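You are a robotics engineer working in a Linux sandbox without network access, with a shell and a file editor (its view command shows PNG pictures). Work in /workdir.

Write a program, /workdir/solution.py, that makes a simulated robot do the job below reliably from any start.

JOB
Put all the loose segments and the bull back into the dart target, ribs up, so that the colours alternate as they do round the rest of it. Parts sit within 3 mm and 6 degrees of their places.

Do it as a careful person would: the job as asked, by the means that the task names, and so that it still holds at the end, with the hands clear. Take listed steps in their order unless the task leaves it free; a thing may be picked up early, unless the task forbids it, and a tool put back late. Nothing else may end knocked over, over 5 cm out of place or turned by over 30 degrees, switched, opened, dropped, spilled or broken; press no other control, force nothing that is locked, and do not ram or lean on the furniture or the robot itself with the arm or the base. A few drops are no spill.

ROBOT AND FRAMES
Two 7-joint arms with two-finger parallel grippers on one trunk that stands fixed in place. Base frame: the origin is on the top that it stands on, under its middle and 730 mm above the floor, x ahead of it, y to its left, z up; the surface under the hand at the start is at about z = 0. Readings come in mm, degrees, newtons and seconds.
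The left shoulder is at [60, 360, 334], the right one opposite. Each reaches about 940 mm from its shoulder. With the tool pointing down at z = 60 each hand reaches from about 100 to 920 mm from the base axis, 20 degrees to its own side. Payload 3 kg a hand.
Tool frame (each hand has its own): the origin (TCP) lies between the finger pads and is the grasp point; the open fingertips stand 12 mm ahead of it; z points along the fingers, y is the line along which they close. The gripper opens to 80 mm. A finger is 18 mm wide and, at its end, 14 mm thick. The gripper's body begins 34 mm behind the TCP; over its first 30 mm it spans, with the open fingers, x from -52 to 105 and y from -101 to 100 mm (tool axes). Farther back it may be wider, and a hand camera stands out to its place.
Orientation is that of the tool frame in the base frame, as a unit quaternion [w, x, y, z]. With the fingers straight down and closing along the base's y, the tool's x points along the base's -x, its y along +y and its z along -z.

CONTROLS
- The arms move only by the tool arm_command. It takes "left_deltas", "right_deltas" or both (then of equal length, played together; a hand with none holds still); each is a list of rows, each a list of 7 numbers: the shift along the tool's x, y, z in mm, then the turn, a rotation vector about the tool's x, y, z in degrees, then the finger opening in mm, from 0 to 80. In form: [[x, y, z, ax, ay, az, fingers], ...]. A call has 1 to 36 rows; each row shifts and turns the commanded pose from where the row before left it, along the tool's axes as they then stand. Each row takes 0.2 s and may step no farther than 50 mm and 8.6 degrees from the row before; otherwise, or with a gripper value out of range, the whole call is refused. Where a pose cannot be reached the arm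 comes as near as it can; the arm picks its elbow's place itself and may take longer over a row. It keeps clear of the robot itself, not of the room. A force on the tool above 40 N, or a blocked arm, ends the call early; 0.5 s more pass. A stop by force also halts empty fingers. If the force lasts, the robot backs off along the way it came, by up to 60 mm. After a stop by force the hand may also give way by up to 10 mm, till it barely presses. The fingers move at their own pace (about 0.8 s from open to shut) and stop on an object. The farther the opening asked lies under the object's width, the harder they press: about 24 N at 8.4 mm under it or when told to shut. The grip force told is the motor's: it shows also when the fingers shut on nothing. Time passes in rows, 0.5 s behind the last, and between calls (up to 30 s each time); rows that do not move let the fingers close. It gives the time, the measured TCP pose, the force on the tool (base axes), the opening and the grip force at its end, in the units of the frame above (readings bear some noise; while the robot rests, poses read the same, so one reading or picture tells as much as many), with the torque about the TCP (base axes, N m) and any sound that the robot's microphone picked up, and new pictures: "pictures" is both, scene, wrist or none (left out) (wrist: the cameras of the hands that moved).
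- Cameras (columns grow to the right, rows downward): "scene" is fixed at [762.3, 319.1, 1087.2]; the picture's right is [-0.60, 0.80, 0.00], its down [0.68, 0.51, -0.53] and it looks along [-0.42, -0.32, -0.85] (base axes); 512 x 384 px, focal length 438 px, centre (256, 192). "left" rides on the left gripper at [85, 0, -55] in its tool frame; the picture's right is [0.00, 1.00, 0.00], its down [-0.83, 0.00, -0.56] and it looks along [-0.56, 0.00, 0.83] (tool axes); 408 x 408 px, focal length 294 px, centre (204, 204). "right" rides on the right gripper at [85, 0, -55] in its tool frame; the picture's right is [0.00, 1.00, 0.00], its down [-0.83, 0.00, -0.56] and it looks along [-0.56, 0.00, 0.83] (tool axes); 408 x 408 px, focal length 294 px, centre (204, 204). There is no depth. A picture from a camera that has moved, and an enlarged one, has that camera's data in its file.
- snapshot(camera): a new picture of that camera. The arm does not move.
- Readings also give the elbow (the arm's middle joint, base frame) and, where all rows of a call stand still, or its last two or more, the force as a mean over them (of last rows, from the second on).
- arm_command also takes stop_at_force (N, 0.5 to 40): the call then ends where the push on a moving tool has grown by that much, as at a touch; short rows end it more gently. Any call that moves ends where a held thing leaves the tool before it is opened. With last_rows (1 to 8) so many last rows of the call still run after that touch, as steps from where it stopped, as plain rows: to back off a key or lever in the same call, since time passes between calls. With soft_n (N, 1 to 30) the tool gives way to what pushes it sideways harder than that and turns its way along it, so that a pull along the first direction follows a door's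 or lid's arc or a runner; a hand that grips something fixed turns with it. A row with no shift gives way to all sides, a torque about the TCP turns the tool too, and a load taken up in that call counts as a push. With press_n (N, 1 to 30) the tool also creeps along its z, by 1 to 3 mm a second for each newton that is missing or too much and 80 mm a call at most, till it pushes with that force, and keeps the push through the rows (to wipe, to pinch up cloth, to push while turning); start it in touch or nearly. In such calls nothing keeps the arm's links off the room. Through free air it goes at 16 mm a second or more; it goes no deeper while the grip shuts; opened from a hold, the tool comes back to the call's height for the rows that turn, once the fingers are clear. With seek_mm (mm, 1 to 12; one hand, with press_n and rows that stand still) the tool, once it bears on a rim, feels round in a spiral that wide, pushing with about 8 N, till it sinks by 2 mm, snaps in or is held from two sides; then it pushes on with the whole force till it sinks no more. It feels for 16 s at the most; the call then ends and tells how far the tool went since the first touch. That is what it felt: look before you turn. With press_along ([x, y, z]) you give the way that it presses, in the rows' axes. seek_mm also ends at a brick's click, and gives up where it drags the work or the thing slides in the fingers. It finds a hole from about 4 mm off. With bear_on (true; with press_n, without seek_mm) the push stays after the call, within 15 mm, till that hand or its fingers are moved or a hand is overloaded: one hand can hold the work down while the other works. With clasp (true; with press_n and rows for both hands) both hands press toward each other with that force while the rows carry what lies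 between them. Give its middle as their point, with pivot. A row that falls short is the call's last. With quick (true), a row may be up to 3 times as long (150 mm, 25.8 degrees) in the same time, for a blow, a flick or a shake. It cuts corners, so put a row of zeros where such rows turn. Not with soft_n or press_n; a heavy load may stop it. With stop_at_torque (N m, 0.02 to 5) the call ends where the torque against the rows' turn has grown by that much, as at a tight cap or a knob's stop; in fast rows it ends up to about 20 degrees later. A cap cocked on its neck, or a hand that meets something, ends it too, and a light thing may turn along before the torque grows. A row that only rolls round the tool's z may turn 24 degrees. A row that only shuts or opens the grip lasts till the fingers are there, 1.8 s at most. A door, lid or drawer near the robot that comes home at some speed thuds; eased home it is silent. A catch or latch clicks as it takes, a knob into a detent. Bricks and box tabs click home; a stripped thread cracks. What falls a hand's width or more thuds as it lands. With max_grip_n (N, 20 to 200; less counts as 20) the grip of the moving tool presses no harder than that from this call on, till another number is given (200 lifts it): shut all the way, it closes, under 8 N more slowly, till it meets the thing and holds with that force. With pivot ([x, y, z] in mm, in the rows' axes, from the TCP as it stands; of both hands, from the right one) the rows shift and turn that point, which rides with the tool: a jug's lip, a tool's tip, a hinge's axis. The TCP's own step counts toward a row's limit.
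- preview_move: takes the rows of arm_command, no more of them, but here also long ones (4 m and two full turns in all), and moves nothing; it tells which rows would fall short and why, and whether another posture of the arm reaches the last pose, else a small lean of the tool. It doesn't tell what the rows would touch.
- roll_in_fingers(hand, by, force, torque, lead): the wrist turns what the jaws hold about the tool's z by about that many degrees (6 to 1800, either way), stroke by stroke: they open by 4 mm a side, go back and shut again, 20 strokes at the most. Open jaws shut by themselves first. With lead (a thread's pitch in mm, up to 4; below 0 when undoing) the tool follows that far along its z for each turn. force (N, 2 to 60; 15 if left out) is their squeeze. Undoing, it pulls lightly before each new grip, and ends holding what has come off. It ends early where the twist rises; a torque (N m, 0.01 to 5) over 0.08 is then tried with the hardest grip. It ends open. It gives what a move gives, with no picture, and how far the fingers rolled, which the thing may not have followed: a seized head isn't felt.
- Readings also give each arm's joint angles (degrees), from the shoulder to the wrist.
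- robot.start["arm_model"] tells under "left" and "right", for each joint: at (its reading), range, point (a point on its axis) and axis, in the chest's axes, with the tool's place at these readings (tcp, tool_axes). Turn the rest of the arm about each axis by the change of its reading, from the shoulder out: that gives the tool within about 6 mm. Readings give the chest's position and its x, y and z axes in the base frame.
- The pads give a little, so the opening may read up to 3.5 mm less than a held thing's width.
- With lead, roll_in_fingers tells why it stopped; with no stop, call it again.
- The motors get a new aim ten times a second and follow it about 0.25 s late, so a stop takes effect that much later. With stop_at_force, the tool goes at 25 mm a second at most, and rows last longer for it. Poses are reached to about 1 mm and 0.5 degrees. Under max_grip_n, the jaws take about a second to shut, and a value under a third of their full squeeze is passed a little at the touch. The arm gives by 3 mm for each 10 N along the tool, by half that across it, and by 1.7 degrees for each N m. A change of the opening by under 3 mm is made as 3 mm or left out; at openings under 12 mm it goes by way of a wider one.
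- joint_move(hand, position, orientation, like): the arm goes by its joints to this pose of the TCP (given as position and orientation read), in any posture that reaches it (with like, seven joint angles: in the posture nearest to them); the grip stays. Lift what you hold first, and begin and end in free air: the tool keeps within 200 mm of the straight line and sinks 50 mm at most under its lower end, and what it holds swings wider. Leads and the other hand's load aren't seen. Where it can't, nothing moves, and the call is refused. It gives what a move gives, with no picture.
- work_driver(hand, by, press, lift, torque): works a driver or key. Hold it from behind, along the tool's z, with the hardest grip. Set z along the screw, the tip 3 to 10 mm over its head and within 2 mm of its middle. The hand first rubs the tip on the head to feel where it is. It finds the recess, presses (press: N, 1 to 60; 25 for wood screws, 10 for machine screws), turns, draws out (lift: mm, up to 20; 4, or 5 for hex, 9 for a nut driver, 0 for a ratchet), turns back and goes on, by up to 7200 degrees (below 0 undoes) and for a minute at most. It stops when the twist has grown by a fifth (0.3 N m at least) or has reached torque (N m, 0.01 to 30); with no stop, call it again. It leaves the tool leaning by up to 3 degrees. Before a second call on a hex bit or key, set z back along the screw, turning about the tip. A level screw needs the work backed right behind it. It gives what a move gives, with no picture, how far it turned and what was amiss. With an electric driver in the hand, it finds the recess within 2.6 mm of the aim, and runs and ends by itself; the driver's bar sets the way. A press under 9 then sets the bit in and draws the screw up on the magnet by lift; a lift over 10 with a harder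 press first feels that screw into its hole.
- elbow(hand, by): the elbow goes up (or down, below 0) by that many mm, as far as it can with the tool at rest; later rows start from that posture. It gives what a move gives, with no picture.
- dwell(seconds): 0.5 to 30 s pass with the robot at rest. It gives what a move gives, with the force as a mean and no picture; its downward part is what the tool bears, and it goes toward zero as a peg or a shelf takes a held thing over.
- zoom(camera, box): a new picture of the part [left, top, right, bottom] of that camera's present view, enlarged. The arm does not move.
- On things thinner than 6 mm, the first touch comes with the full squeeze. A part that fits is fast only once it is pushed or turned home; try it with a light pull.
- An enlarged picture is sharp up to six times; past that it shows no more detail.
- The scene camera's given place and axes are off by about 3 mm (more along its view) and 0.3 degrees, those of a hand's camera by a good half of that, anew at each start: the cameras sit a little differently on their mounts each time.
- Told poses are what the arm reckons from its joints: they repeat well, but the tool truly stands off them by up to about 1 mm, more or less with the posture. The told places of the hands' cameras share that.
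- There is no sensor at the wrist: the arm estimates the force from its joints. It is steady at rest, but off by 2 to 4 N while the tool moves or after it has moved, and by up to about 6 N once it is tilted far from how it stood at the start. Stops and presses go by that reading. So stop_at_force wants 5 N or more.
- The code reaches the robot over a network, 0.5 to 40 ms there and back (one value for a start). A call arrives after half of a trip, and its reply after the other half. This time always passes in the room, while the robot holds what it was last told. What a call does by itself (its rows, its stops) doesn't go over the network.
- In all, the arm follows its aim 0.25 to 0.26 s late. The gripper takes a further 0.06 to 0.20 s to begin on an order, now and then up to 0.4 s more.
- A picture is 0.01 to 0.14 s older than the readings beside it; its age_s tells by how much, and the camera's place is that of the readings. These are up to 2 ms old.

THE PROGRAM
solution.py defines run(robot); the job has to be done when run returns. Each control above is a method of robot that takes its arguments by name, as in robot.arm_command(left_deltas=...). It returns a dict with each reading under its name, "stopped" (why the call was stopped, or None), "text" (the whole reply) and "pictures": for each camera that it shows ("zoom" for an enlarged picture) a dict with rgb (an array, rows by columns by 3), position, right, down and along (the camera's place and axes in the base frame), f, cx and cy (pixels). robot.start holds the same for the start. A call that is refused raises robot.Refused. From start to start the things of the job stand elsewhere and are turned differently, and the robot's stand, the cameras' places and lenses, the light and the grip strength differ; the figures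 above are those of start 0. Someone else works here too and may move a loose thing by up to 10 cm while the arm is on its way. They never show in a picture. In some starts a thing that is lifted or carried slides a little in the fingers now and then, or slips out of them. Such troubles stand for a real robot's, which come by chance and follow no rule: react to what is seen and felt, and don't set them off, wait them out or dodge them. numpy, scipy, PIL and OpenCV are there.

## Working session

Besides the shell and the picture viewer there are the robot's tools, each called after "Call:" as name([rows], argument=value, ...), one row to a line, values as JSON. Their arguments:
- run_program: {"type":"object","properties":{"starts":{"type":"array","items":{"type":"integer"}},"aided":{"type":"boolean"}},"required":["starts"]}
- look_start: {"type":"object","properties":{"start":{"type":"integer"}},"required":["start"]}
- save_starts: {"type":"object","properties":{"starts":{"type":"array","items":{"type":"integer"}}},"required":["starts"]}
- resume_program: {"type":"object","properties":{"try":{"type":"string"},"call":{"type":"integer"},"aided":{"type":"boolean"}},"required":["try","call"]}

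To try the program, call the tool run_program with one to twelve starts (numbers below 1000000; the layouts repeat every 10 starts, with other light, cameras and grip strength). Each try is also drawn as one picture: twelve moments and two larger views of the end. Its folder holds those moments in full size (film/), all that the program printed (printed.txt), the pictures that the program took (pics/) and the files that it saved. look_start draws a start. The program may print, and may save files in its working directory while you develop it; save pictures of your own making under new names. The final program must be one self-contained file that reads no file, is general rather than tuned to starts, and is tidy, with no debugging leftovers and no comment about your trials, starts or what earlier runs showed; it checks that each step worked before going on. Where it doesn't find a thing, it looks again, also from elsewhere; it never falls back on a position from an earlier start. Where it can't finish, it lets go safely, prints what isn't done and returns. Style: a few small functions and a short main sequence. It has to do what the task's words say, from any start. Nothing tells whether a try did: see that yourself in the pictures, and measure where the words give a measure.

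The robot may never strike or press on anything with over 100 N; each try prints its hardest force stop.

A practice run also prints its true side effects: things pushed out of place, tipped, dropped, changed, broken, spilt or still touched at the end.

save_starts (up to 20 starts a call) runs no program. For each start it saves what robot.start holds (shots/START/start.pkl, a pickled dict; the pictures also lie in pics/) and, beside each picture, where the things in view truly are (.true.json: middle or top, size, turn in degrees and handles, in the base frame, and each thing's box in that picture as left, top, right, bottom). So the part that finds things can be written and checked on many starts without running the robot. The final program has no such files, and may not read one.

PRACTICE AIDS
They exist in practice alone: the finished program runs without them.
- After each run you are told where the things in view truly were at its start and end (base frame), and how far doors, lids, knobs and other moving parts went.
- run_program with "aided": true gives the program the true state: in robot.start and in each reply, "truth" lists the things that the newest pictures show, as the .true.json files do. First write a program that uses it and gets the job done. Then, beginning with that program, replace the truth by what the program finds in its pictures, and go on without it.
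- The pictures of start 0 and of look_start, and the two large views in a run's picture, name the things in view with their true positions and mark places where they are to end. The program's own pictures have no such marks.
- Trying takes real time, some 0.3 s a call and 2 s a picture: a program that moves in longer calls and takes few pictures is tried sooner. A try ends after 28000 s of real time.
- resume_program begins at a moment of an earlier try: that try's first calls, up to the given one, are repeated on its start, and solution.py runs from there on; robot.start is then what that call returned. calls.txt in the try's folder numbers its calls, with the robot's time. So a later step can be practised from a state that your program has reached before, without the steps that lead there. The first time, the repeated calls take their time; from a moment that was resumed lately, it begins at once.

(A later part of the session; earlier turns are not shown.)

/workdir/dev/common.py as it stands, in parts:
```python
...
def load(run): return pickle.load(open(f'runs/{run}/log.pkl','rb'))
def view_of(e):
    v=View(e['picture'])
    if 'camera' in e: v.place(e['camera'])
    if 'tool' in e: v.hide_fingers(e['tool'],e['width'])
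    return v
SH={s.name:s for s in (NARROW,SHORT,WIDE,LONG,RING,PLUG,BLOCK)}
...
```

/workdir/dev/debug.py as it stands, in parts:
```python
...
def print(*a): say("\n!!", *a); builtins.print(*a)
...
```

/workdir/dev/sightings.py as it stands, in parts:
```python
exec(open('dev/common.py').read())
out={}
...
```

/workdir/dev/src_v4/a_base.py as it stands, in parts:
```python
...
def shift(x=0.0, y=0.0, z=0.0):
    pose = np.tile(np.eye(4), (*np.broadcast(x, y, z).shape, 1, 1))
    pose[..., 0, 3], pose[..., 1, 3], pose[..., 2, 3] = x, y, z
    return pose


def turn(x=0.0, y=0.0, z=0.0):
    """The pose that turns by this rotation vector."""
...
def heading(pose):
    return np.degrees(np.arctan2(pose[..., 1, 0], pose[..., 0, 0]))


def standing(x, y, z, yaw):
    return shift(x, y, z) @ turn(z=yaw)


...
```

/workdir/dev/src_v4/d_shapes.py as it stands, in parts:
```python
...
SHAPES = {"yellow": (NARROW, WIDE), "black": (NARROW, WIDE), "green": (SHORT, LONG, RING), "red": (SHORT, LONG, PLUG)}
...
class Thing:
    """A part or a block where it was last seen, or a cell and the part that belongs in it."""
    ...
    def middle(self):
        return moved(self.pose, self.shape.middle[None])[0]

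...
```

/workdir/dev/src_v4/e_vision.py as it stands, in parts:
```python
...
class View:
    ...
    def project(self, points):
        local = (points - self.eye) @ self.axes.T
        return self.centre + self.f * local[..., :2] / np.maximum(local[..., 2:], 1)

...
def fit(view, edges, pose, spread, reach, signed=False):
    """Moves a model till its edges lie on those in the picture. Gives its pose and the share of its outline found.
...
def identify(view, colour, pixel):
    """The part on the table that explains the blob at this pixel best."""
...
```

```bash
cd /workdir; cat > dev/votes.py <<'E'
exec(open('dev/common.py').read())
A={}
for f in glob.glob('dev/sightings_*.pkl'): A.update(pickle.load(open(f,'rb')))
for run,S in sorted(A.items()):
    groups=[]
    for s in S:
        if s[2]=='wood': continue
        g=[g for g in groups if g[0][2]==s[2] and norm(g[0][4]-s[4])<22]
        (g[0].append(s) if g else groups.append([s]))
    print(run,len(groups),max(s[0] for s in S))
    for g in groups:
        if len({s[1] for s in g})>1 or len(g)==1 or max(s[5] for s in g)<.4:
            print('   ',g[0][2],g[0][4][:2].round(),' '.join(f"{s[0]}:{s[1].replace('bull ','')[:4]}{s[5]:.2f}" for s in g))
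E
python dev/votes.py
```

```text
025_start28 19 9
    yellow [412. 201.] 4:narr0.79
    red [499. 266.] 4:long0.57
    yellow [ 97. 238.] 5:wide0.85
    red [97. 55.] 5:shor0.67
    black [ 184. -543.] 6:wide0.58
    red [ 143. -446.] 6:long0.66
    green [ 481. -473.] 7:ring0.54
    green [ 433. -578.] 7:shor0.72
    black [178. -37.] 9:narr0.36
025_start36 18 9
    yellow [510.  93.] 4:narr0.64
    red [477. 198.] 4:long0.58
    yellow [167. 163.] 5:wide0.79
    red [122.  70.] 5:shor0.51
    black [ 120. -523.] 6:wide0.53
    yellow [ 332. -632.] 7:wide0.68
    black [ 484. -480.] 7:wide0.46
    green [ 490. -569.] 7:shor0.53
    green [ 641. -467.] 7:ring0.41
026_start30 18 9
    green [ 403. -503.] 1:long0.55 6:shor0.35 7:long0.54
    yellow [531.  67.] 4:narr0.71
    red [516. 136.] 4:long0.68
    red [ 146. -475.] 6:shor0.59
    black [ 373. -590.] 7:narr0.59
    green [ 527. -621.] 7:shor0.57
    green [ 570. -536.] 7:ring0.53
026_start31 18 9
    yellow [375. 143.] 4:narr0.79
    red [465. 199.] 4:long0.63
    yellow [ 21. 109.] 5:wide0.80
    black [ 56. 196.] 5:narr0.54
    red [171. 183.] 5:shor0.67
    black [ 113. -562.] 6:wide0.58
    red [  94. -481.] 6:long0.64
    green [ 496. -574.] 7:shor0.76
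026_start32 18 9
    yellow [550.  98.] 4:narr0.77
    red [589. 251.] 4:plug0.62
    yellow [113. 153.] 5:wide0.82
    black [ 530. -462.] 7:wide0.34
    green [ 463. -545.] 7:ring0.66
    green [ 469. -640.] 7:shor0.64
026_start33 19 9
    red [410.  87.] 1:plug0.70 4:plug0.59 8:shor0.43
    yellow [398. 132.] 4:narr0.78
    yellow [ 73. 155.] 5:wide0.72
    yellow [191. 190.] 5:narr0.73
    green [ 451. -508.] 7:shor0.61
    green [ 553. -535.] 7:ring0.54
    black [144. -40.] 9:narr0.28
026_start34 18 9
    red [487. 166.] 4:long0.58
    black [103. 219.] 5:narr0.51
    black [  82. -546.] 6:wide0.58
    black [ 369. -549.] 7:narr0.60
    black [ 467. -545.] 7:wide0.60
    green [ 544. -659.] 7:shor0.65
026_start35 18 9
    yellow [162. 513.] 2:wide0.76
    black [107. 627.] 2:narr0.52
    yellow [466. 479.] 3:narr0.74
    red [413. 541.] 3:long0.56
    green [ 462. -187.] 8:shor0.63
    black [ -20. -216.] 9:wide0.54
026_start37 18 9
    red [473. 157.] 4:long0.67
    red [471. 216.] 4:plug0.65
    yellow [ 61. 222.] 5:wide0.80
    black [ 46. 117.] 5:narr0.77
    green [ 202. -488.] 6:ring0.53
    red [ 126. -485.] 6:shor0.51
    black [ 326. -576.] 7:narr0.52
    green [ 539. -553.] 7:shor0.53
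026_start38 18 9
    red [499. 267.] 4:long0.58
    yellow [ 98. 238.] 5:wide0.84
    red [97. 56.] 5:shor0.65
    black [ 183. -542.] 6:wide0.51
    red [ 143. -444.] 6:long0.59
    green [ 480. -472.] 7:ring0.48
    green [ 432. -578.] 7:shor0.67
026_start39 18 9
    black [ 519. -444.] 1:wide0.38 7:wide0.38
    yellow [540.  44.] 4:narr0.74
    red [454. 185.] 4:long0.67
    red [556. 191.] 4:plug0.71
    black [  52. -600.] 6:wide0.61
    black [ 379. -533.] 7:narr0.67
    green [ 554. -529.] 7:ring0.52
    green [ 635. -576.] 7:shor0.70
026_start46 18 9
    yellow [510.  93.] 4:narr0.76
    red [477. 198.] 4:long0.66
    yellow [167. 164.] 5:wide0.86
    black [ 121. -522.] 6:wide0.53
    yellow [ 331. -631.] 7:wide0.67
    black [ 483. -479.] 7:wide0.37
    green [ 488. -568.] 7:shor0.66
    green [ 640. -467.] 7:ring0.46
027_start34 18 9
    red [486. 166.] 4:long0.59
    black [103. 219.] 5:narr0.54
    black [  82. -546.] 6:wide0.56
    black [ 369. -548.] 7:narr0.57
    black [ 467. -543.] 7:wide0.61
    green [ 544. -657.] 7:shor0.66
027_start35 18 9
    red [258. 397.] 1:plug0.53 2:shor0.61 3:shor0.54 5:shor0.54
    yellow [162. 513.] 2:wide0.73
    black [107. 626.] 2:narr0.52
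    yellow [467. 480.] 3:narr0.75
    red [413. 542.] 3:long0.58
    green [ 462. -187.] 8:shor0.62
    black [ -20. -216.] 9:wide0.53
027_start38 19 9
    yellow [411. 202.] 4:narr0.75
    red [498. 266.] 4:long0.59
    yellow [ 97. 239.] 5:wide0.85
    black [175. -39.] 5:narr0.27
    black [ 184. -541.] 6:wide0.50
    red [ 143. -443.] 6:long0.57
    green [ 480. -472.] 7:ring0.52
    green [ 431. -578.] 7:shor0.65
028_start45 18 9
    yellow [162. 513.] 2:wide0.71
    black [107. 627.] 2:narr0.52
    yellow [467. 479.] 3:narr0.74
    red [414. 541.] 3:long0.57
    green [ 462. -186.] 8:shor0.70
    black [ -22. -215.] 9:wide0.67
028_start55 18 9
    yellow [161. 511.] 2:wide0.76
    black [105. 625.] 2:narr0.64
    yellow [465. 478.] 3:narr0.78
    red [412. 540.] 3:long0.60
    black [ -21. -214.] 9:wide0.74
029_start31 18 9
    yellow [375. 143.] 4:narr0.79
    red [465. 199.] 4:long0.61
    yellow [ 21. 109.] 5:wide0.81
    black [ 55. 196.] 5:narr0.58
    black [ 113. -562.] 6:wide0.58
    red [  95. -482.] 6:long0.64
    green [ 496. -574.] 7:shor0.70
029_start33 19 9
    red [410.  86.] 1:plug0.70 4:plug0.63 8:shor0.47
    yellow [397. 132.] 4:narr0.78
    yellow [ 73. 154.] 5:wide0.77
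    yellow [191. 190.] 5:narr0.73
    green [ 452. -508.] 7:shor0.62
    green [ 554. -535.] 7:ring0.53
    black [143. -43.] 9:narr0.25
029_start36 19 25
    red [ 175. -341.] 1:shor0.57 6:shor0.58 9:shor0.53 14:shor0.56 17:plug0.64 25:shor0.59
    red [238.  42.] 1:plug0.47 4:plug0.51 5:plug0.58 9:plug0.48 12:shor0.56 13:plug0.49 17:plug0.54 21:plug0.52 25:plug0.44
    black [ 364. -420.] 15:narr0.35
029_start39 18 9
    yellow [540.  44.] 4:narr0.75
    red [455. 185.] 4:long0.57
    red [556. 191.] 4:plug0.69
    black [  52. -600.] 6:wide0.60
    black [ 378. -533.] 7:narr0.67
    green [ 553. -530.] 7:ring0.56
    green [ 634. -577.] 7:shor0.71
```

```bash
cd /workdir; python - <<'E'
exec(open('dev/common.py').read())
A={}
for f in glob.glob('dev/sightings_*.pkl'): A.update(pickle.load(open(f,'rb')))
S=A['029_start36']; groups=[]
for s in S:
    if s[2]=='wood': continue
    g=[g for g in groups if g[0][2]==s[2] and norm(g[0][4]-s[4])<22]
    (g[0].append(s) if g else groups.append([s]))
for g in groups: print('   ',g[0][2],g[0][4][:2].round(),' '.join(f"{s[0]}:{s[1].replace('bull ','')[:4]}{s[5]:.2f}" for s in g))
# black scores over all runs
import collections
sc=collections.defaultdict(list)
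for run,S in A.items():
    for s in S: sc[s[2],s[1]].append(s[5])
for k,v in sorted(sc.items()): print(k,len(v),np.percentile(v,[0,5,50,100]))
E
```

```text
    green [ 278. -465.] 1:long0.52 6:long0.44 7:long0.53 14:long0.50 15:long0.56 22:long0.38 23:long0.48
    green [331.  94.] 1:long0.36 4:long0.53 12:long0.55 13:long0.51 16:long0.47 17:long0.41 20:long0.49 21:long0.46
    red [ 230. -546.] 1:long0.51 6:long0.58 7:long0.60 14:long0.53 15:long0.52 22:long0.46 23:long0.48
    red [ 175. -341.] 1:shor0.57 6:shor0.58 9:shor0.53 14:shor0.56 17:plug0.64 25:shor0.59
    red [238.  42.] 1:plug0.47 4:plug0.51 5:plug0.58 9:plug0.48 12:shor0.56 13:plug0.49 17:plug0.54 21:plug0.52 25:plug0.44
    black [205. 297.] 2:narr0.53 5:narr0.50 10:narr0.46 13:narr0.56 21:narr0.45
    yellow [417. 298.] 3:narr0.57 4:narr0.63 11:narr0.48 12:narr0.57 13:narr0.68 19:narr0.52 20:narr0.48
    yellow [511.  92.] 4:narr0.65 12:narr0.48 16:narr0.56 20:narr0.57 24:narr0.36
    green [260.  98.] 4:shor0.55 5:shor0.56 9:shor0.49 12:shor0.51 13:shor0.55 17:shor0.48 20:shor0.51 21:shor0.48 25:shor0.42
    red [478. 197.] 4:long0.58 12:long0.52 20:long0.55
    yellow [168. 162.] 5:wide0.78 13:wide0.59 20:wide0.50 21:wide0.60 25:wide0.49
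    red [122.  70.] 5:shor0.50 9:shor0.47 13:shor0.54 17:shor0.54 21:shor0.50 25:shor0.45
    black [ 120. -523.] 6:wide0.51 14:wide0.50 22:wide0.52
    black [ 334. -545.] 6:narr0.48 7:narr0.49 14:narr0.56 15:narr0.51 22:narr0.49 23:narr0.42
    yellow [ 332. -633.] 7:wide0.71 14:wide0.62 15:wide0.50 22:wide0.63 23:wide0.57
    black [ 484. -480.] 7:wide0.47 15:wide0.54 23:wide0.43 24:wide0.64
    green [ 489. -570.] 7:shor0.61 15:shor0.54 23:shor0.57
    black [ 364. -420.] 15:narr0.35
    green [ 641. -468.] 15:ring0.74 23:ring0.58
('black', 'narrow segment') 95 [0.25 0.3  0.53 0.77]
('black', 'wide segment') 73 [0.34 0.37 0.49 0.74]
('green', 'bull ring') 34 [0.41 0.45 0.56 0.78]
('green', 'long ring segment') 128 [0.28 0.4  0.56 0.78]
('green', 'short ring segment') 83 [0.35 0.48 0.64 0.83]
('red', 'bull plug') 52 [0.39 0.46 0.56 0.74]
('red', 'long ring segment') 73 [0.41 0.52 0.59 0.71]
('red', 'short ring segment') 139 [0.43 0.49 0.59 0.72]
('wood', 'block') 285 [1. 1. 1. 1.]
('yellow', 'narrow segment') 81 [0.36 0.48 0.68 0.8 ]
('yellow', 'wide segment') 75 [0.39 0.5  0.73 0.86]
```

```bash
cd /workdir; cat > dev/closeid.py <<'E'
exec(open('dev/common.py').read())
import collections
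R=collections.defaultdict(list); t0=time.time(); n=0
for d in sorted(sum([glob.glob(f'runs/{a}*') for a in sys.argv[1:]],[])):
    LOG=load(d[5:])
    for k,e in enumerate(LOG):
        if 'refit' not in e: continue
        name,colour,was,pose=e['refit']
        if colour not in('red','green') or np.allclose(was,pose): continue
        v=view_of(e); true=Thing(SH[name],colour,pose); row=[]
        for shape in SHAPES[colour]:
            best=0
            for yaw in ([0] if shape.round else [0] if not true.shape.round else (0,30,60)):
                g=standing(*true.middle[:2],0,heading(pose)+yaw)@shift(*-shape.middle[:2]); middle=shift(*shape.middle)
                gs=g@middle@turn(z=[0] if shape.round else [0,90,180,270])@inv(middle)
                best=max(best,max(fit(v,shape.edges,x,(3,3,1,.3,.3,8),r)[1] for x in gs for r in (3,7)))
            R[name,shape.name].append(best)
        t=time.time(); idn=identify(v,colour,v.project(true.middle)); n+=time.time()-t
        R[name,'identify'].append(idn.shape.name if idn else None); R[name,'score'].append(idn.score if idn else 0)
for k,v in sorted(R.items()): print(k,len(v),collections.Counter(v) if k[1]=='identify' else np.percentile(v,[0,10,50,90,100]))
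print(n)
E
python dev/closeid.py 026_start3[0-5] > /tmp/a.txt & python dev/closeid.py 027 028 029_start36 >/tmp/b.txt; wait; cat /tmp/a.txt /tmp/b.txt
```

```text
('bull plug', 'bull plug') 6 [0.71 0.75 0.87 0.93 0.93]
('bull plug', 'identify') 6 Counter({'bull plug': 6})
('bull plug', 'long ring segment') 6 [0.28 0.31 0.36 0.41 0.44]
('bull plug', 'score') 6 [0.59 0.66 0.83 0.86 0.86]
('bull plug', 'short ring segment') 6 [0.43 0.45 0.48 0.5  0.51]
('bull ring', 'bull ring') 6 [0.79 0.81 0.86 0.86 0.87]
('bull ring', 'identify') 6 Counter({'bull ring': 6})
('bull ring', 'long ring segment') 6 [0.24 0.26 0.34 0.37 0.38]
('bull ring', 'score') 6 [0.52 0.52 0.57 0.65 0.68]
('bull ring', 'short ring segment') 6 [0.38 0.4  0.44 0.46 0.47]
('long ring segment', 'bull plug') 18 [0.18 0.19 0.27 0.41 0.48]
('long ring segment', 'bull ring') 14 [0.07 0.08 0.15 0.23 0.26]
('long ring segment', 'identify') 32 Counter({'long ring segment': 32})
('long ring segment', 'long ring segment') 32 [0.63 0.68 0.78 0.88 0.9 ]
('long ring segment', 'score') 32 [0.52 0.61 0.7  0.79 0.8 ]
('long ring segment', 'short ring segment') 32 [0.31 0.36 0.48 0.69 0.71]
('short ring segment', 'bull plug') 21 [0.18 0.32 0.42 0.49 0.53]
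('short ring segment', 'bull ring') 13 [0.1  0.1  0.14 0.16 0.18]
('short ring segment', 'identify') 34 Counter({'short ring segment': 34})
('short ring segment', 'long ring segment') 34 [0.3  0.35 0.45 0.48 0.57]
('short ring segment', 'score') 34 [0.27 0.69 0.77 0.82 0.85]
('short ring segment', 'short ring segment') 34 [0.52 0.72 0.81 0.87 0.92]
18.6241135597229
('bull plug', 'bull plug') 6 [0.79 0.8  0.88 0.91 0.94]
('bull plug', 'identify') 6 Counter({'bull plug': 6})
('bull plug', 'long ring segment') 6 [0.28 0.28 0.33 0.36 0.37]
('bull plug', 'score') 6 [0.74 0.76 0.81 0.85 0.87]
('bull plug', 'short ring segment') 6 [0.37 0.37 0.42 0.5  0.52]
('bull ring', 'bull ring') 6 [0.7  0.72 0.82 0.86 0.86]
('bull ring', 'identify') 6 Counter({'bull ring': 6})
('bull ring', 'long ring segment') 6 [0.27 0.3  0.36 0.4  0.41]
('bull ring', 'score') 6 [0.5  0.5  0.58 0.69 0.75]
('bull ring', 'short ring segment') 6 [0.35 0.35 0.38 0.42 0.44]
('long ring segment', 'bull plug') 23 [0.17 0.19 0.32 0.45 0.57]
('long ring segment', 'bull ring') 20 [0.07 0.11 0.19 0.27 0.35]
('long ring segment', 'identify') 43 Counter({'long ring segment': 43})
('long ring segment', 'long ring segment') 43 [0.65 0.7  0.78 0.86 0.89]
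('long ring segment', 'score') 43 [0.44 0.6  0.69 0.76 0.78]
('long ring segment', 'short ring segment') 43 [0.3  0.37 0.55 0.67 0.74]
('short ring segment', 'bull plug') 24 [0.2  0.34 0.41 0.46 0.47]
('short ring segment', 'bull ring') 19 [0.09 0.1  0.15 0.22 0.24]
('short ring segment', 'identify') 43 Counter({'short ring segment': 43})
('short ring segment', 'long ring segment') 43 [0.23 0.28 0.42 0.48 0.52]
('short ring segment', 'score') 43 [0.41 0.69 0.78 0.82 0.85]
('short ring segment', 'short ring segment') 43 [0.65 0.73 0.82 0.89 0.92]
21.290448904037476
```

```bash
cd /workdir; cat > dev/closeid.py <<'E'
exec(open('dev/common.py').read())
import collections
R=collections.defaultdict(list)
for d in sorted(sum([glob.glob(f'runs/{a}*') for a in sys.argv[1:]],[])):
    LOG=load(d[5:])
    for k,e in enumerate(LOG):
        if 'refit' not in e: continue
        name,colour,was,pose=e['refit']
        v=view_of(e); true=Thing(SH[name],colour,was); idn=identify(v,colour,v.project(true.middle))
        key=(colour,name,'GONE' if np.allclose(was,pose) else '')
        R[key].append(idn.score if idn else 0)
        if idn and idn.shape is not true.shape: print(d,k,key,idn,round(idn.score,2))
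for k,v in sorted(R.items()): print(k,len(v),np.percentile(v,[0,10,50,90,100]))
E
python dev/closeid.py 026 025 > /tmp/a.txt & python dev/closeid.py 027 028 029 >/tmp/b.txt; wait; cat /tmp/a.txt /tmp/b.txt; grep -A12 "at 17[0-9], -34" runs/025_start36/dev.txt runs/01*_start[12]6/dev.txt runs/02[0-4]*_start[123]6/dev.txt 2>/dev/null| cut -c1-230 | head -40; sed -n 530,536p runs/026_start46/calls_dev.txt | cut -c1-250
```

```text
('black', 'narrow segment', '') 31 [0.   0.32 0.5  0.72 0.75]
('black', 'narrow segment', 'GONE') 2 [0. 0. 0. 0. 0.]
('black', 'wide segment', '') 38 [0.09 0.24 0.46 0.74 0.85]
('black', 'wide segment', 'GONE') 1 [0.09 0.09 0.09 0.09 0.09]
('green', 'bull ring', '') 13 [0.34 0.52 0.61 0.69 0.73]
('green', 'long ring segment', '') 29 [0.52 0.59 0.66 0.76 0.8 ]
('green', 'short ring segment', '') 26 [0.49 0.61 0.79 0.84 0.85]
('red', 'bull plug', '') 12 [0.61 0.73 0.83 0.87 0.87]
('red', 'long ring segment', '') 36 [0.47 0.6  0.67 0.75 0.8 ]
('red', 'long ring segment', 'GONE') 2 [0. 0. 0. 0. 0.]
('red', 'short ring segment', '') 44 [0.27 0.68 0.77 0.81 0.84]
('yellow', 'narrow segment', '') 25 [0.67 0.77 0.83 0.88 0.91]
('yellow', 'narrow segment', 'GONE') 1 [0. 0. 0. 0. 0.]
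('yellow', 'wide segment', '') 33 [0.47 0.65 0.84 0.88 0.89]
('black', 'narrow segment', '') 27 [0.   0.   0.47 0.73 0.74]
('black', 'narrow segment', 'GONE') 3 [0.   0.   0.   0.29 0.36]
('black', 'wide segment', '') 38 [0.   0.24 0.5  0.75 0.8 ]
('black', 'wide segment', 'GONE') 1 [0.09 0.09 0.09 0.09 0.09]
('green', 'bull ring', '') 9 [0.51 0.52 0.61 0.65 0.75]
('green', 'long ring segment', '') 30 [0.44 0.51 0.71 0.76 0.78]
('green', 'long ring segment', 'GONE') 1 [0. 0. 0. 0. 0.]
('green', 'short ring segment', '') 28 [0.41 0.68 0.78 0.82 0.85]
('green', 'short ring segment', 'GONE') 1 [0. 0. 0. 0. 0.]
('red', 'bull plug', '') 11 [0.6  0.74 0.82 0.87 0.87]
('red', 'long ring segment', '') 38 [0.59 0.62 0.7  0.76 0.78]
('red', 'short ring segment', '') 37 [0.67 0.69 0.76 0.81 0.83]
('yellow', 'narrow segment', '') 23 [0.48 0.76 0.82 0.85 0.87]
('yellow', 'wide segment', '') 41 [0.25 0.62 0.84 0.88 0.91]
('yellow', 'wide segment', 'GONE') 1 [0. 0. 0. 0. 0.]
runs/025_start36/dev.txt:[v70 t876 c544] red short ring segment at 176, -340 l y173 l-30>-30 w20/44 c20.9 -> [499.8  87.2] RELAY refit [-0.4 -0.4 -0.9] .81 .23 .47 .26 T1.0 w18.8 T2.9
runs/025_start36/dev.txt-[v71 t942 c565] red short ring segment at 500, 87 l y270 l0>0 w8/20 c0.0 -> [ 296.1 -242.1]  refit [ 1.9  1.4 -4.9] .65 .17 .49 .24 T0.5 w7.2 | P [-0.1  0.8 -0.5 -0.  -0.   1.2] | P [-0.  -0.2 -0.3 -0.  -0
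runs/025_start36/dev.txt-wall 477 cpu 147 robot 982
--
runs/022_start26/dev.txt:[v73 t834 c538] red short ring segment at 175, -341 l y178 l-32>-30 w20/35 c18.6 -> [500.7  87.6] RELAY refit [-2.2 -0.8  5.8] .81 .44 .60 .46
runs/022_start26/dev.txt:[v74 t853 c543] red short ring segment at 178, -341 l y175 l-32>-30 w20/31 c17.3 -> [500.7  87.6] RELAY refit [-0.3  0.2 -0.6] .81 .37 .49 .44 T1.2 w18.6 T3.1
runs/022_start26/dev.txt-[v75 t889 c559] red short ring segment at 501, 88 l y90 l0>0 w8/20 c0.0 -> [ 296.3 -241.7]  refit [ 4.1  3.1 -2.7] .87 .27 .48 .30 T0.7 w7.0 | P [ 0.  -0.6 -0.9 -0.  -0.  -1.2] | P [-0.2  0.  -0.2  0.3  0.
runs/022_start26/dev.txt-wall 500 cpu 118 robot 953
604 992.0 l joint_move {} goal [ 434.   -89.6   81.1 -132.3 -122.    -0.1] miss [ 0.  -0.4 -0.6] 0.4 q [ 49.7  28.9   0.6 119.4  -0.8  31.6 -43.4] F [2.3, 3.4, -0.4] w 7.4 
605 995.8 l joint_move {} goal [ 294.9 -242.2   85.   153.4  -94.1   -0. ] miss [ 0.3 -0.5 -0.5] 0.4 q [  69.2   36.4   -0.5  104.9    0.6   38.5 -174.4] F [0.7, 0.7, 0.5] w 7.4 
607 996.8 l arm_command {} goal [ 297.9 -243.6   67.8 -154.4   92.2    0.4] miss [ 0.2 -0.9  0.6] 0.3 q [  68.7   38.7   -0.2  103.5    0.7   37.9 -173.8] F [1.2, 0.0, 0.1] w 7.4 
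608 998.8 l arm_command {'stop_at_force': 5} goal [ 297.9 -243.6   37.8 -154.4   92.2    0.4] miss [ 0.1 -0.2 13.3] 0.3 q [  68.3   40.7    0.1  103.2    0.3   36.3 -173.6] F [-0.7, 1.3, -1.7] w 7.4 stopped in row 8 (left hand): the force on the tool
609 999.9 l arm_command {'stop_at_force': 5} goal [ 297.9 -243.6   37.8 -154.4   92.2    0.4] miss [-0.1 -0.2 11.2] 0.2 q [  68.6   41.    -0.1  102.9   -0.2   36.6 -173.1] F [2.4, 1.6, 0.3] w 7.4 stopped in row 3 (left hand): the force on the tool c
610 1001.2 l arm_command {'stop_at_force': 5} goal [ 297.9 -243.6   37.8 -154.4   92.2    0.4] miss [ 0.1  0.  -0.2] 0.2 q [  68.4   42.4    0.1  102.5   -0.4   35.6 -173. ] F [0.8, 1.6, 0.5] w 7.4 
611 1002.2 l arm_command {} goal [ 297.9 -243.6   37.8 -154.4   92.2    0.4] miss [ 0.   0.  -0.2] 0.4 q [  68.5   42.4    0.   102.5   -0.3   35.6 -172.5] F [1.2, 0.9, 0.1] w 14.4 
```

```bash
cd /workdir; awk '$1>=526 && $1<=582' runs/026_start46/calls_dev.txt | cut -c1-220; grep -c "refused" runs/02[2-9]*/dev.txt | grep -v ":0"
```

```text
526 830.1 l arm_command {} goal [ 265.3 -258.2   55.   175.    42.     0. ] miss [-0.2  0.4 -0.3] 0.3 q [ 68.9  40.5   2.9 103.   -3.   36.6 -79.8] F [0.4, 0.4, 0.7] w 0.0 
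527 831.8 l arm_command {'stop_at_force': 5} goal [ 265.3 -258.2   40.   175.    42.     0. ] miss [-0.4  0.4  6.3] 0.3 q [ 68.8  41.5   2.9 102.7  -3.2  35.9 -79.6] F [-0.6, 2.3, 0.9] w 0.0 stopped in row 5 (left hand):
528 832.8 l arm_command {'stop_at_force': 5} goal [ 265.3 -258.2   40.   175.    42.     0. ] miss [ 0.2 -0.5  6.4] 0.2 q [ 68.8  41.6   2.9 102.5  -3.3  35.9 -79.3] F [0.5, 1.9, 0.8] w 0.0 stopped in row 3 (left hand): 
529 833.7 l arm_command {} goal [ 265.3 -258.2   85.   175.    42.     0. ] miss [-0.   0.3  0.3] 0.2 q [ 68.3  37.    3.6 103.8  -3.4  39.2 -79.2] F [0.8, 2.2, -1.1] w 0.0 
530 849.5 l arm_command {} goal [ 265.3 -258.2   85.   175.    42.     0. ] miss [-0.1  0.1  0. ] 0.2 q [ 68.3  37.    3.6 103.8  -3.4  39.2 -79.2] F [0.9, 2.5, -1.0] w 41.3 
531 850.9 l joint_move {} goal [ 296.1 -241.1   85.   174.1   18.9  -22.6] miss [-0.5  0.1  0.3] 0.3 q [  50.9   38.3   16.4  104.     7.    40.8 -108.9] F [0.1, 0.5, -0.8] w 41.3 
532 852.2 l joint_move {} goal [ 221.5 -305.5   76.8 -175.4   12.5   35.1] miss [-0.1 -0.1 -0.6] 0.3 q [  49.    52.7   29.4   84.5   -3.4   57.2 -116.3] F [-1.6, 0.9, -0.5] w 41.3 
532 852.2 l joint_move {} goal [ 186.7 -337.4   77.3 -167.9   35.    46. ] miss [34.7 31.8 -1.1] 16.6 q [  49.    52.7   29.4   84.5   -3.4   57.2 -116.3] F [-1.6, 0.9, -0.5] w 41.3 
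533 853.1 l arm_command {} goal [ 221.5 -305.5   76.8 -175.4   12.5   35.1] miss [ 0.2  0.3 -0.6] 0.3 q [  49.    52.6   29.4   84.6   -3.3   57.  -116.4] F [-0.4, 1.3, -0.6] w 48.3 
534 854.1 l arm_command {} goal [ 221.7 -305.2  110.  -175.5   12.9   35. ] miss [ 0.  -0.1 -0.1] 0.0 q [  48.    49.3   30.6   85.3   -2.7   59.5 -115.7] F [0.1, 1.3, 0.0] w 48.3 
535 856.8 l joint_move {} goal [ 505.   -55.3  311.  -150.2  -82.5  -14.3] miss [-0.1 -1.2 -0.4] 0.3 q [ 41.8  14.6   5.1 101.8 -13.6  69.6 -70.2] F [-0.8, 0.5, -1.5] w 48.3 
536 858.7 l joint_move {} goal [ 528.9  324.4  479.5  -68.4 -164.   -26.9] miss [-0.4 -0.2  0.4] 0.3 q [ 34.3 -20.3 -19.5 118.5 -24.   79.6 -25.4] F [0.4, 0.9, -2.4] w 48.3 
537 861.3 l joint_move {} goal [359.  580.3 425.1 -34.3 176.5  -0.7] miss [ 0.2 -1.2  0.4] 0.1 q [ 28.6 -55.4 -45.1 134.9 -35.4  90.4  20.5] F [-0.5, 1.8, -0.1] w 48.3 
538 862.8 r joint_move {} goal [ 335.6 -436.3  355.4  -11.8 -160.9    4.2] miss [-0.2  0.8 -0.2] 0.3 q [ 14.2 -39.7 -21.8 146.8 -15.4  90.2  10.2] F [-1.0, -2.2, -1.4] w 14.4 
539 864.1 r joint_move {} goal [ 254.  -340.7  248.4   -0.  -136.    -0. ] miss [-0.2 -0.3 -0.1] 0.3 q [  2.8 -26.1   0.4 158.2   2.3  92.    2.5] F [0.4, -5.9, -1.1] w 14.4 
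540 865.4 r arm_command {} goal [ 254.  -340.7  248.4   -0.  -136.    -0. ] miss [-0.1 -0.3 -0.1] 0.3 q [  2.9 -26.2   0.3 158.2   2.3  92.    2.5] F [0.5, -5.9, -1.1] w 80.0 
542 867.5 r joint_move {} goal [ 250.5 -340.1  108.9   -0.  -126.    -0. ] miss [ 0.1  0.3 -0.3] 0.3 q [  2.9   5.    0.4 157.1   3.1  71.8   1. ] F [0.2, -4.4, -1.2] w 80.0 
544 868.4 r joint_move {} goal [ 247.8 -340.1  101.4   -0.  -126.    -0. ] miss [-0.2 -0.2 -0. ] 0.3 q [  2.9   6.    0.4 157.5   3.1  70.2   0.9] F [0.5, -4.1, -1.0] w 80.0 
546 870.1 r joint_move {} goal [ 216.1 -301.3  101.    43.3 -120.5   22.5] miss [-0.1  0.4 -0.1] 0.3 q [ 29.1   3.1   0.5 162.2  -9.3  68.1  -2.4] F [-1.1, -5.1, -0.9] w 80.0 
547 871.6 r joint_move {} goal [ 189.  -270.1  101.4   85.1 -101.4   43.4] miss [-0.  -0.5 -0.1] 0.2 q [ 41.7   0.1  14.  167.1 -21.6  65.9  -5.8] F [1.0, -1.2, -1.3] w 80.0 
549 889.9 l arm_command {} goal [359.  580.3 425.1 -34.3 176.5  -0.7] miss [0.1 0.7 0.4] 0.1 q [ 28.5 -55.4 -45.2 134.9 -35.4  90.3  20.3] F [0.6, 1.1, -2.4] w 27.5 
550 892.1 r joint_move {} goal [ 379.3 -325.3  286.9   37.1 -156.4   34. ] miss [ 0.   0.6 -0.1] 0.1 q [ 33.7 -27.2 -14.4 151.1 -27.9  77.7   6.8] F [-0.3, -0.6, -1.6] w 80.0 
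551 893.9 r joint_move {} goal [ 359.  -580.2  425.1   34.3  176.5    0.7] miss [-0.1  0.1 -0.2] 0.3 q [ 30.  -56.6 -45.8 134.9 -36.3  91.1  21.6] F [-0.6, -2.3, -2.1] w 80.0 
552 895.6 l joint_move {} goal [ 508.1  397.8  508.   -47.2 -170.3  -29.6] miss [ 0.3 -0.5 -0. ] 0.3 q [ 31.8 -24.4 -22.6 117.3 -28.1  85.5 -17.9] F [-0.1, 1.9, -1.7] w 27.5 
553 897.2 l joint_move {} goal [ 564.    80.4  416.3 -123.6 -112.5  -31. ] miss [ 0.  -0.9 -0.3] 0.2 q [ 41.5   5.7  -5.2  99.8 -22.4  81.3 -54.4] F [0.5, 1.2, -1.7] w 27.5 
554 899.5 l joint_move {} goal [ 425.  -198.2  223.2 -163.1  -31.9   -1. ] miss [0.5 0.3 0.9] 0.1 q [ 45.1  35.7  17.3  82.5 -15.6  76.7 -92. ] F [2.0, 3.4, 1.5] w 27.5 
554 899.5 l joint_move {} goal [ 184.9 -343.3   79.   168.6  -40.1  -48. ] miss [240.6 145.4 145.1] 59.3 q [ 45.1  35.7  17.3  82.5 -15.6  76.7 -92. ] F [2.0, 3.4, 1.5] w 27.5 
555 901.2 l arm_command {} goal [ 425.  -198.2  223.2 -163.1  -31.9   -1. ] miss [-0.2 -0.3 -0.3] 0.2 q [ 45.2  35.9  17.4  82.5 -15.6  76.6 -91.9] F [2.9, 1.5, 0.8] w 34.6 
556 902.0 l arm_command {} goal [ 424.8 -198.5  222.9 -163.   -31.8   -1.2] miss [0.1 0.1 0.3] 0.1 q [ 45.2  35.9  17.4  82.5 -15.6  76.6 -91.9] F [2.9, 1.6, 0.8] w 34.6 
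557 903.7 l joint_move {} goal [ 564.4   80.6  414.8 -123.7 -112.6  -30.4] miss [0.9 1.2 0.2] 0.2 q [ 34.3   5.6   1.9  99.9 -22.6  81.2 -54.3] F [0.6, 1.8, -1.6] w 34.6 
558 906.1 l joint_move {} goal [ 509.   397.7  505.4  -47.4 -170.2  -28.9] miss [ 0.9 -1.7 -0.2] 0.1 q [ 31.4 -24.1 -22.2 117.5 -27.7  85.1 -17.7] F [-1.0, 2.5, -0.9] w 34.6 
559 907.7 l joint_move {} goal [359.  580.3 425.1 -34.3 176.5  -0.7] miss [ 0.4 -1.3 -0.3] 0.2 q [ 29.2 -55.9 -45.4 135.  -35.7  90.6  21.1] F [1.0, 0.0, -0.1] w 34.6 
560 909.8 r joint_move {} goal [ 334.2 -435.7  362.4  -11.6 -161.5    5.7] miss [-0.2 -0.5  0.3] 0.2 q [ 18.2 -41.6 -24.1 146.3 -17.9  91.9  12.8] F [1.8, -0.8, -1.5] w 80.0 
561 911.2 r joint_move {} goal [ 256.3 -340.6  248.4   -0.  -136.    -0. ] miss [-0.3  0.1  0. ] 0.3 q [  3.  -26.    0.4 158.    2.3  91.8   2.2] F [2.3, -3.2, 0.1] w 80.0 
563 913.2 r joint_move {} goal [ 250.5 -339.9  108.9   -0.  -126.    -0. ] miss [-0.1  0.  -0.7] 0.3 q [  3.    5.3   0.4 156.9   2.9  72.    1.1] F [1.0, -3.5, 1.0] w 80.0 
565 914.1 r joint_move {} goal [ 247.8 -339.9  101.4   -0.  -126.    -0. ] miss [ 0.2  0.1 -0.4] 0.2 q [  3.    6.4   0.5 157.2   2.9  70.5   1.1] F [1.4, -2.3, 0.9] w 80.0 
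567 915.8 r joint_move {} goal [ 216.4 -301.2  100.9   43.4 -120.3   22.7] miss [-0.1 -0.  -0.4] 0.2 q [ 27.2   3.4   2.4 162.1  -9.6  68.2  -2.2] F [-1.2, -3.7, -0.9] w 80.0 
568 917.3 r joint_move {} goal [ 189.  -269.9  101.4   85.1 -101.4   43.4] miss [-0.  -0.1 -0. ] 0.1 q [ 39.9   0.   15.8 167.1 -21.4  65.8  -5.8] F [-0.9, -1.6, -0.4] w 80.0 
570 936.7 l arm_command {} goal [359.  580.3 425.1 -34.3 176.5  -0.7] miss [ 0.1  0.6 -0.2] 0.1 q [ 29.1 -55.8 -45.5 134.8 -35.8  90.6  20.7] F [0.1, 0.5, 0.5] w 40.3 
571 939.0 r joint_move {} goal [ 379.5 -325.7  288.2   36.9 -156.6   34.3] miss [ 0.2 -0.3  0.2] 0.4 q [ 33.6 -27.5 -14.4 151.  -28.   77.8   6.8] F [-2.7, -1.0, -2.2] w 80.0 
572 940.8 r joint_move {} goal [ 359.  -580.2  425.1   34.3  176.5    0.7] miss [-0.5 -0.2  0.3] 0.3 q [ 30.  -56.8 -45.8 134.8 -36.3  91.2  21.4] F [-0.4, -0.2, -1.7] w 80.0 
573 942.4 l joint_move {} goal [ 505.7  399.7  506.4  -45.3 -171.1  -29.7] miss [ 0.7 -0.4  0.1] 0.5 q [ 31.6 -24.9 -22.5 118.  -28.6  85.4 -16.6] F [-0.5, 1.2, -0.4] w 40.3 
574 943.9 l joint_move {} goal [ 562.7   87.4  413.9 -121.2 -115.6  -31.7] miss [ 0.4 -1.6 -0.7] 0.1 q [ 41.    4.9  -5.1 101.2 -22.6  80.6 -51.9] F [0.5, 3.0, -1.5] w 40.3 
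575 945.5 l joint_move {} goal [ 427.6 -189.   220.2 -161.9  -37.3   -2.2] miss [-0.6 -0.5 -0.2] 0.0 q [ 44.2  34.7  17.6  84.9 -15.8  75.3 -88.3] F [0.7, 0.2, 0.7] w 40.3 
576 947.2 l joint_move {} goal [ 187.5 -336.9   78.1 -169.7   32.9   47. ] miss [-1.  -0.   0.1] 0.4 q [  49.1   64.6   38.6   68.1   -8.9   70.5 -124.5] F [-0.3, 0.3, 0.2] w 40.3 
578 948.2 l arm_command {} goal [ 188.  -336.6   78.1 -169.5   33.4   47. ] miss [ 0.1 -0.6  0.6] 0.2 q [  48.9   64.6   38.8   68.    -8.9   70.5 -125.1] F [0.0, 2.0, -0.7] w 40.3 
579 950.0 l arm_command {'stop_at_force': 5} goal [ 188.  -336.6   30.1 -169.5   33.4   47. ] miss [ 0.2 -0.4 34.7] 0.1 q [  49.3   66.    38.3   67.4   -9.3   69.7 -125.4] F [-1.3, 2.5, 0.2] w 40.3 stopped in row 6 (lef
580 952.9 l arm_command {'stop_at_force': 5} goal [ 188.  -336.6   30.1 -169.5   33.4   47. ] miss [-0.4  1.  -0.3] 0.1 q [  50.2   69.5   37.3   66.   -10.    67.8 -126.3] F [1.5, 3.8, 1.3] w 40.3 
581 954.1 l arm_command {} goal [ 188.  -336.6   30.1 -169.5   33.4   47. ] miss [0.5 0.5 0.6] 0.2 q [  50.3   69.7   37.4   65.4   -9.9   68.4 -126.3] F [-0.6, 0.5, 2.5] w 19.2 
582 955.0 l arm_command {} goal [ 188.  -336.6   78.1 -169.5   33.4   47. ] miss [-0.2  1.3 -0.2] 0.2 q [  48.6   64.6   39.    68.4   -9.    70.6 -124.9] F [0.8, 1.3, -0.9] w 19.2 
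runs/026_start46/dev.txt:2
```

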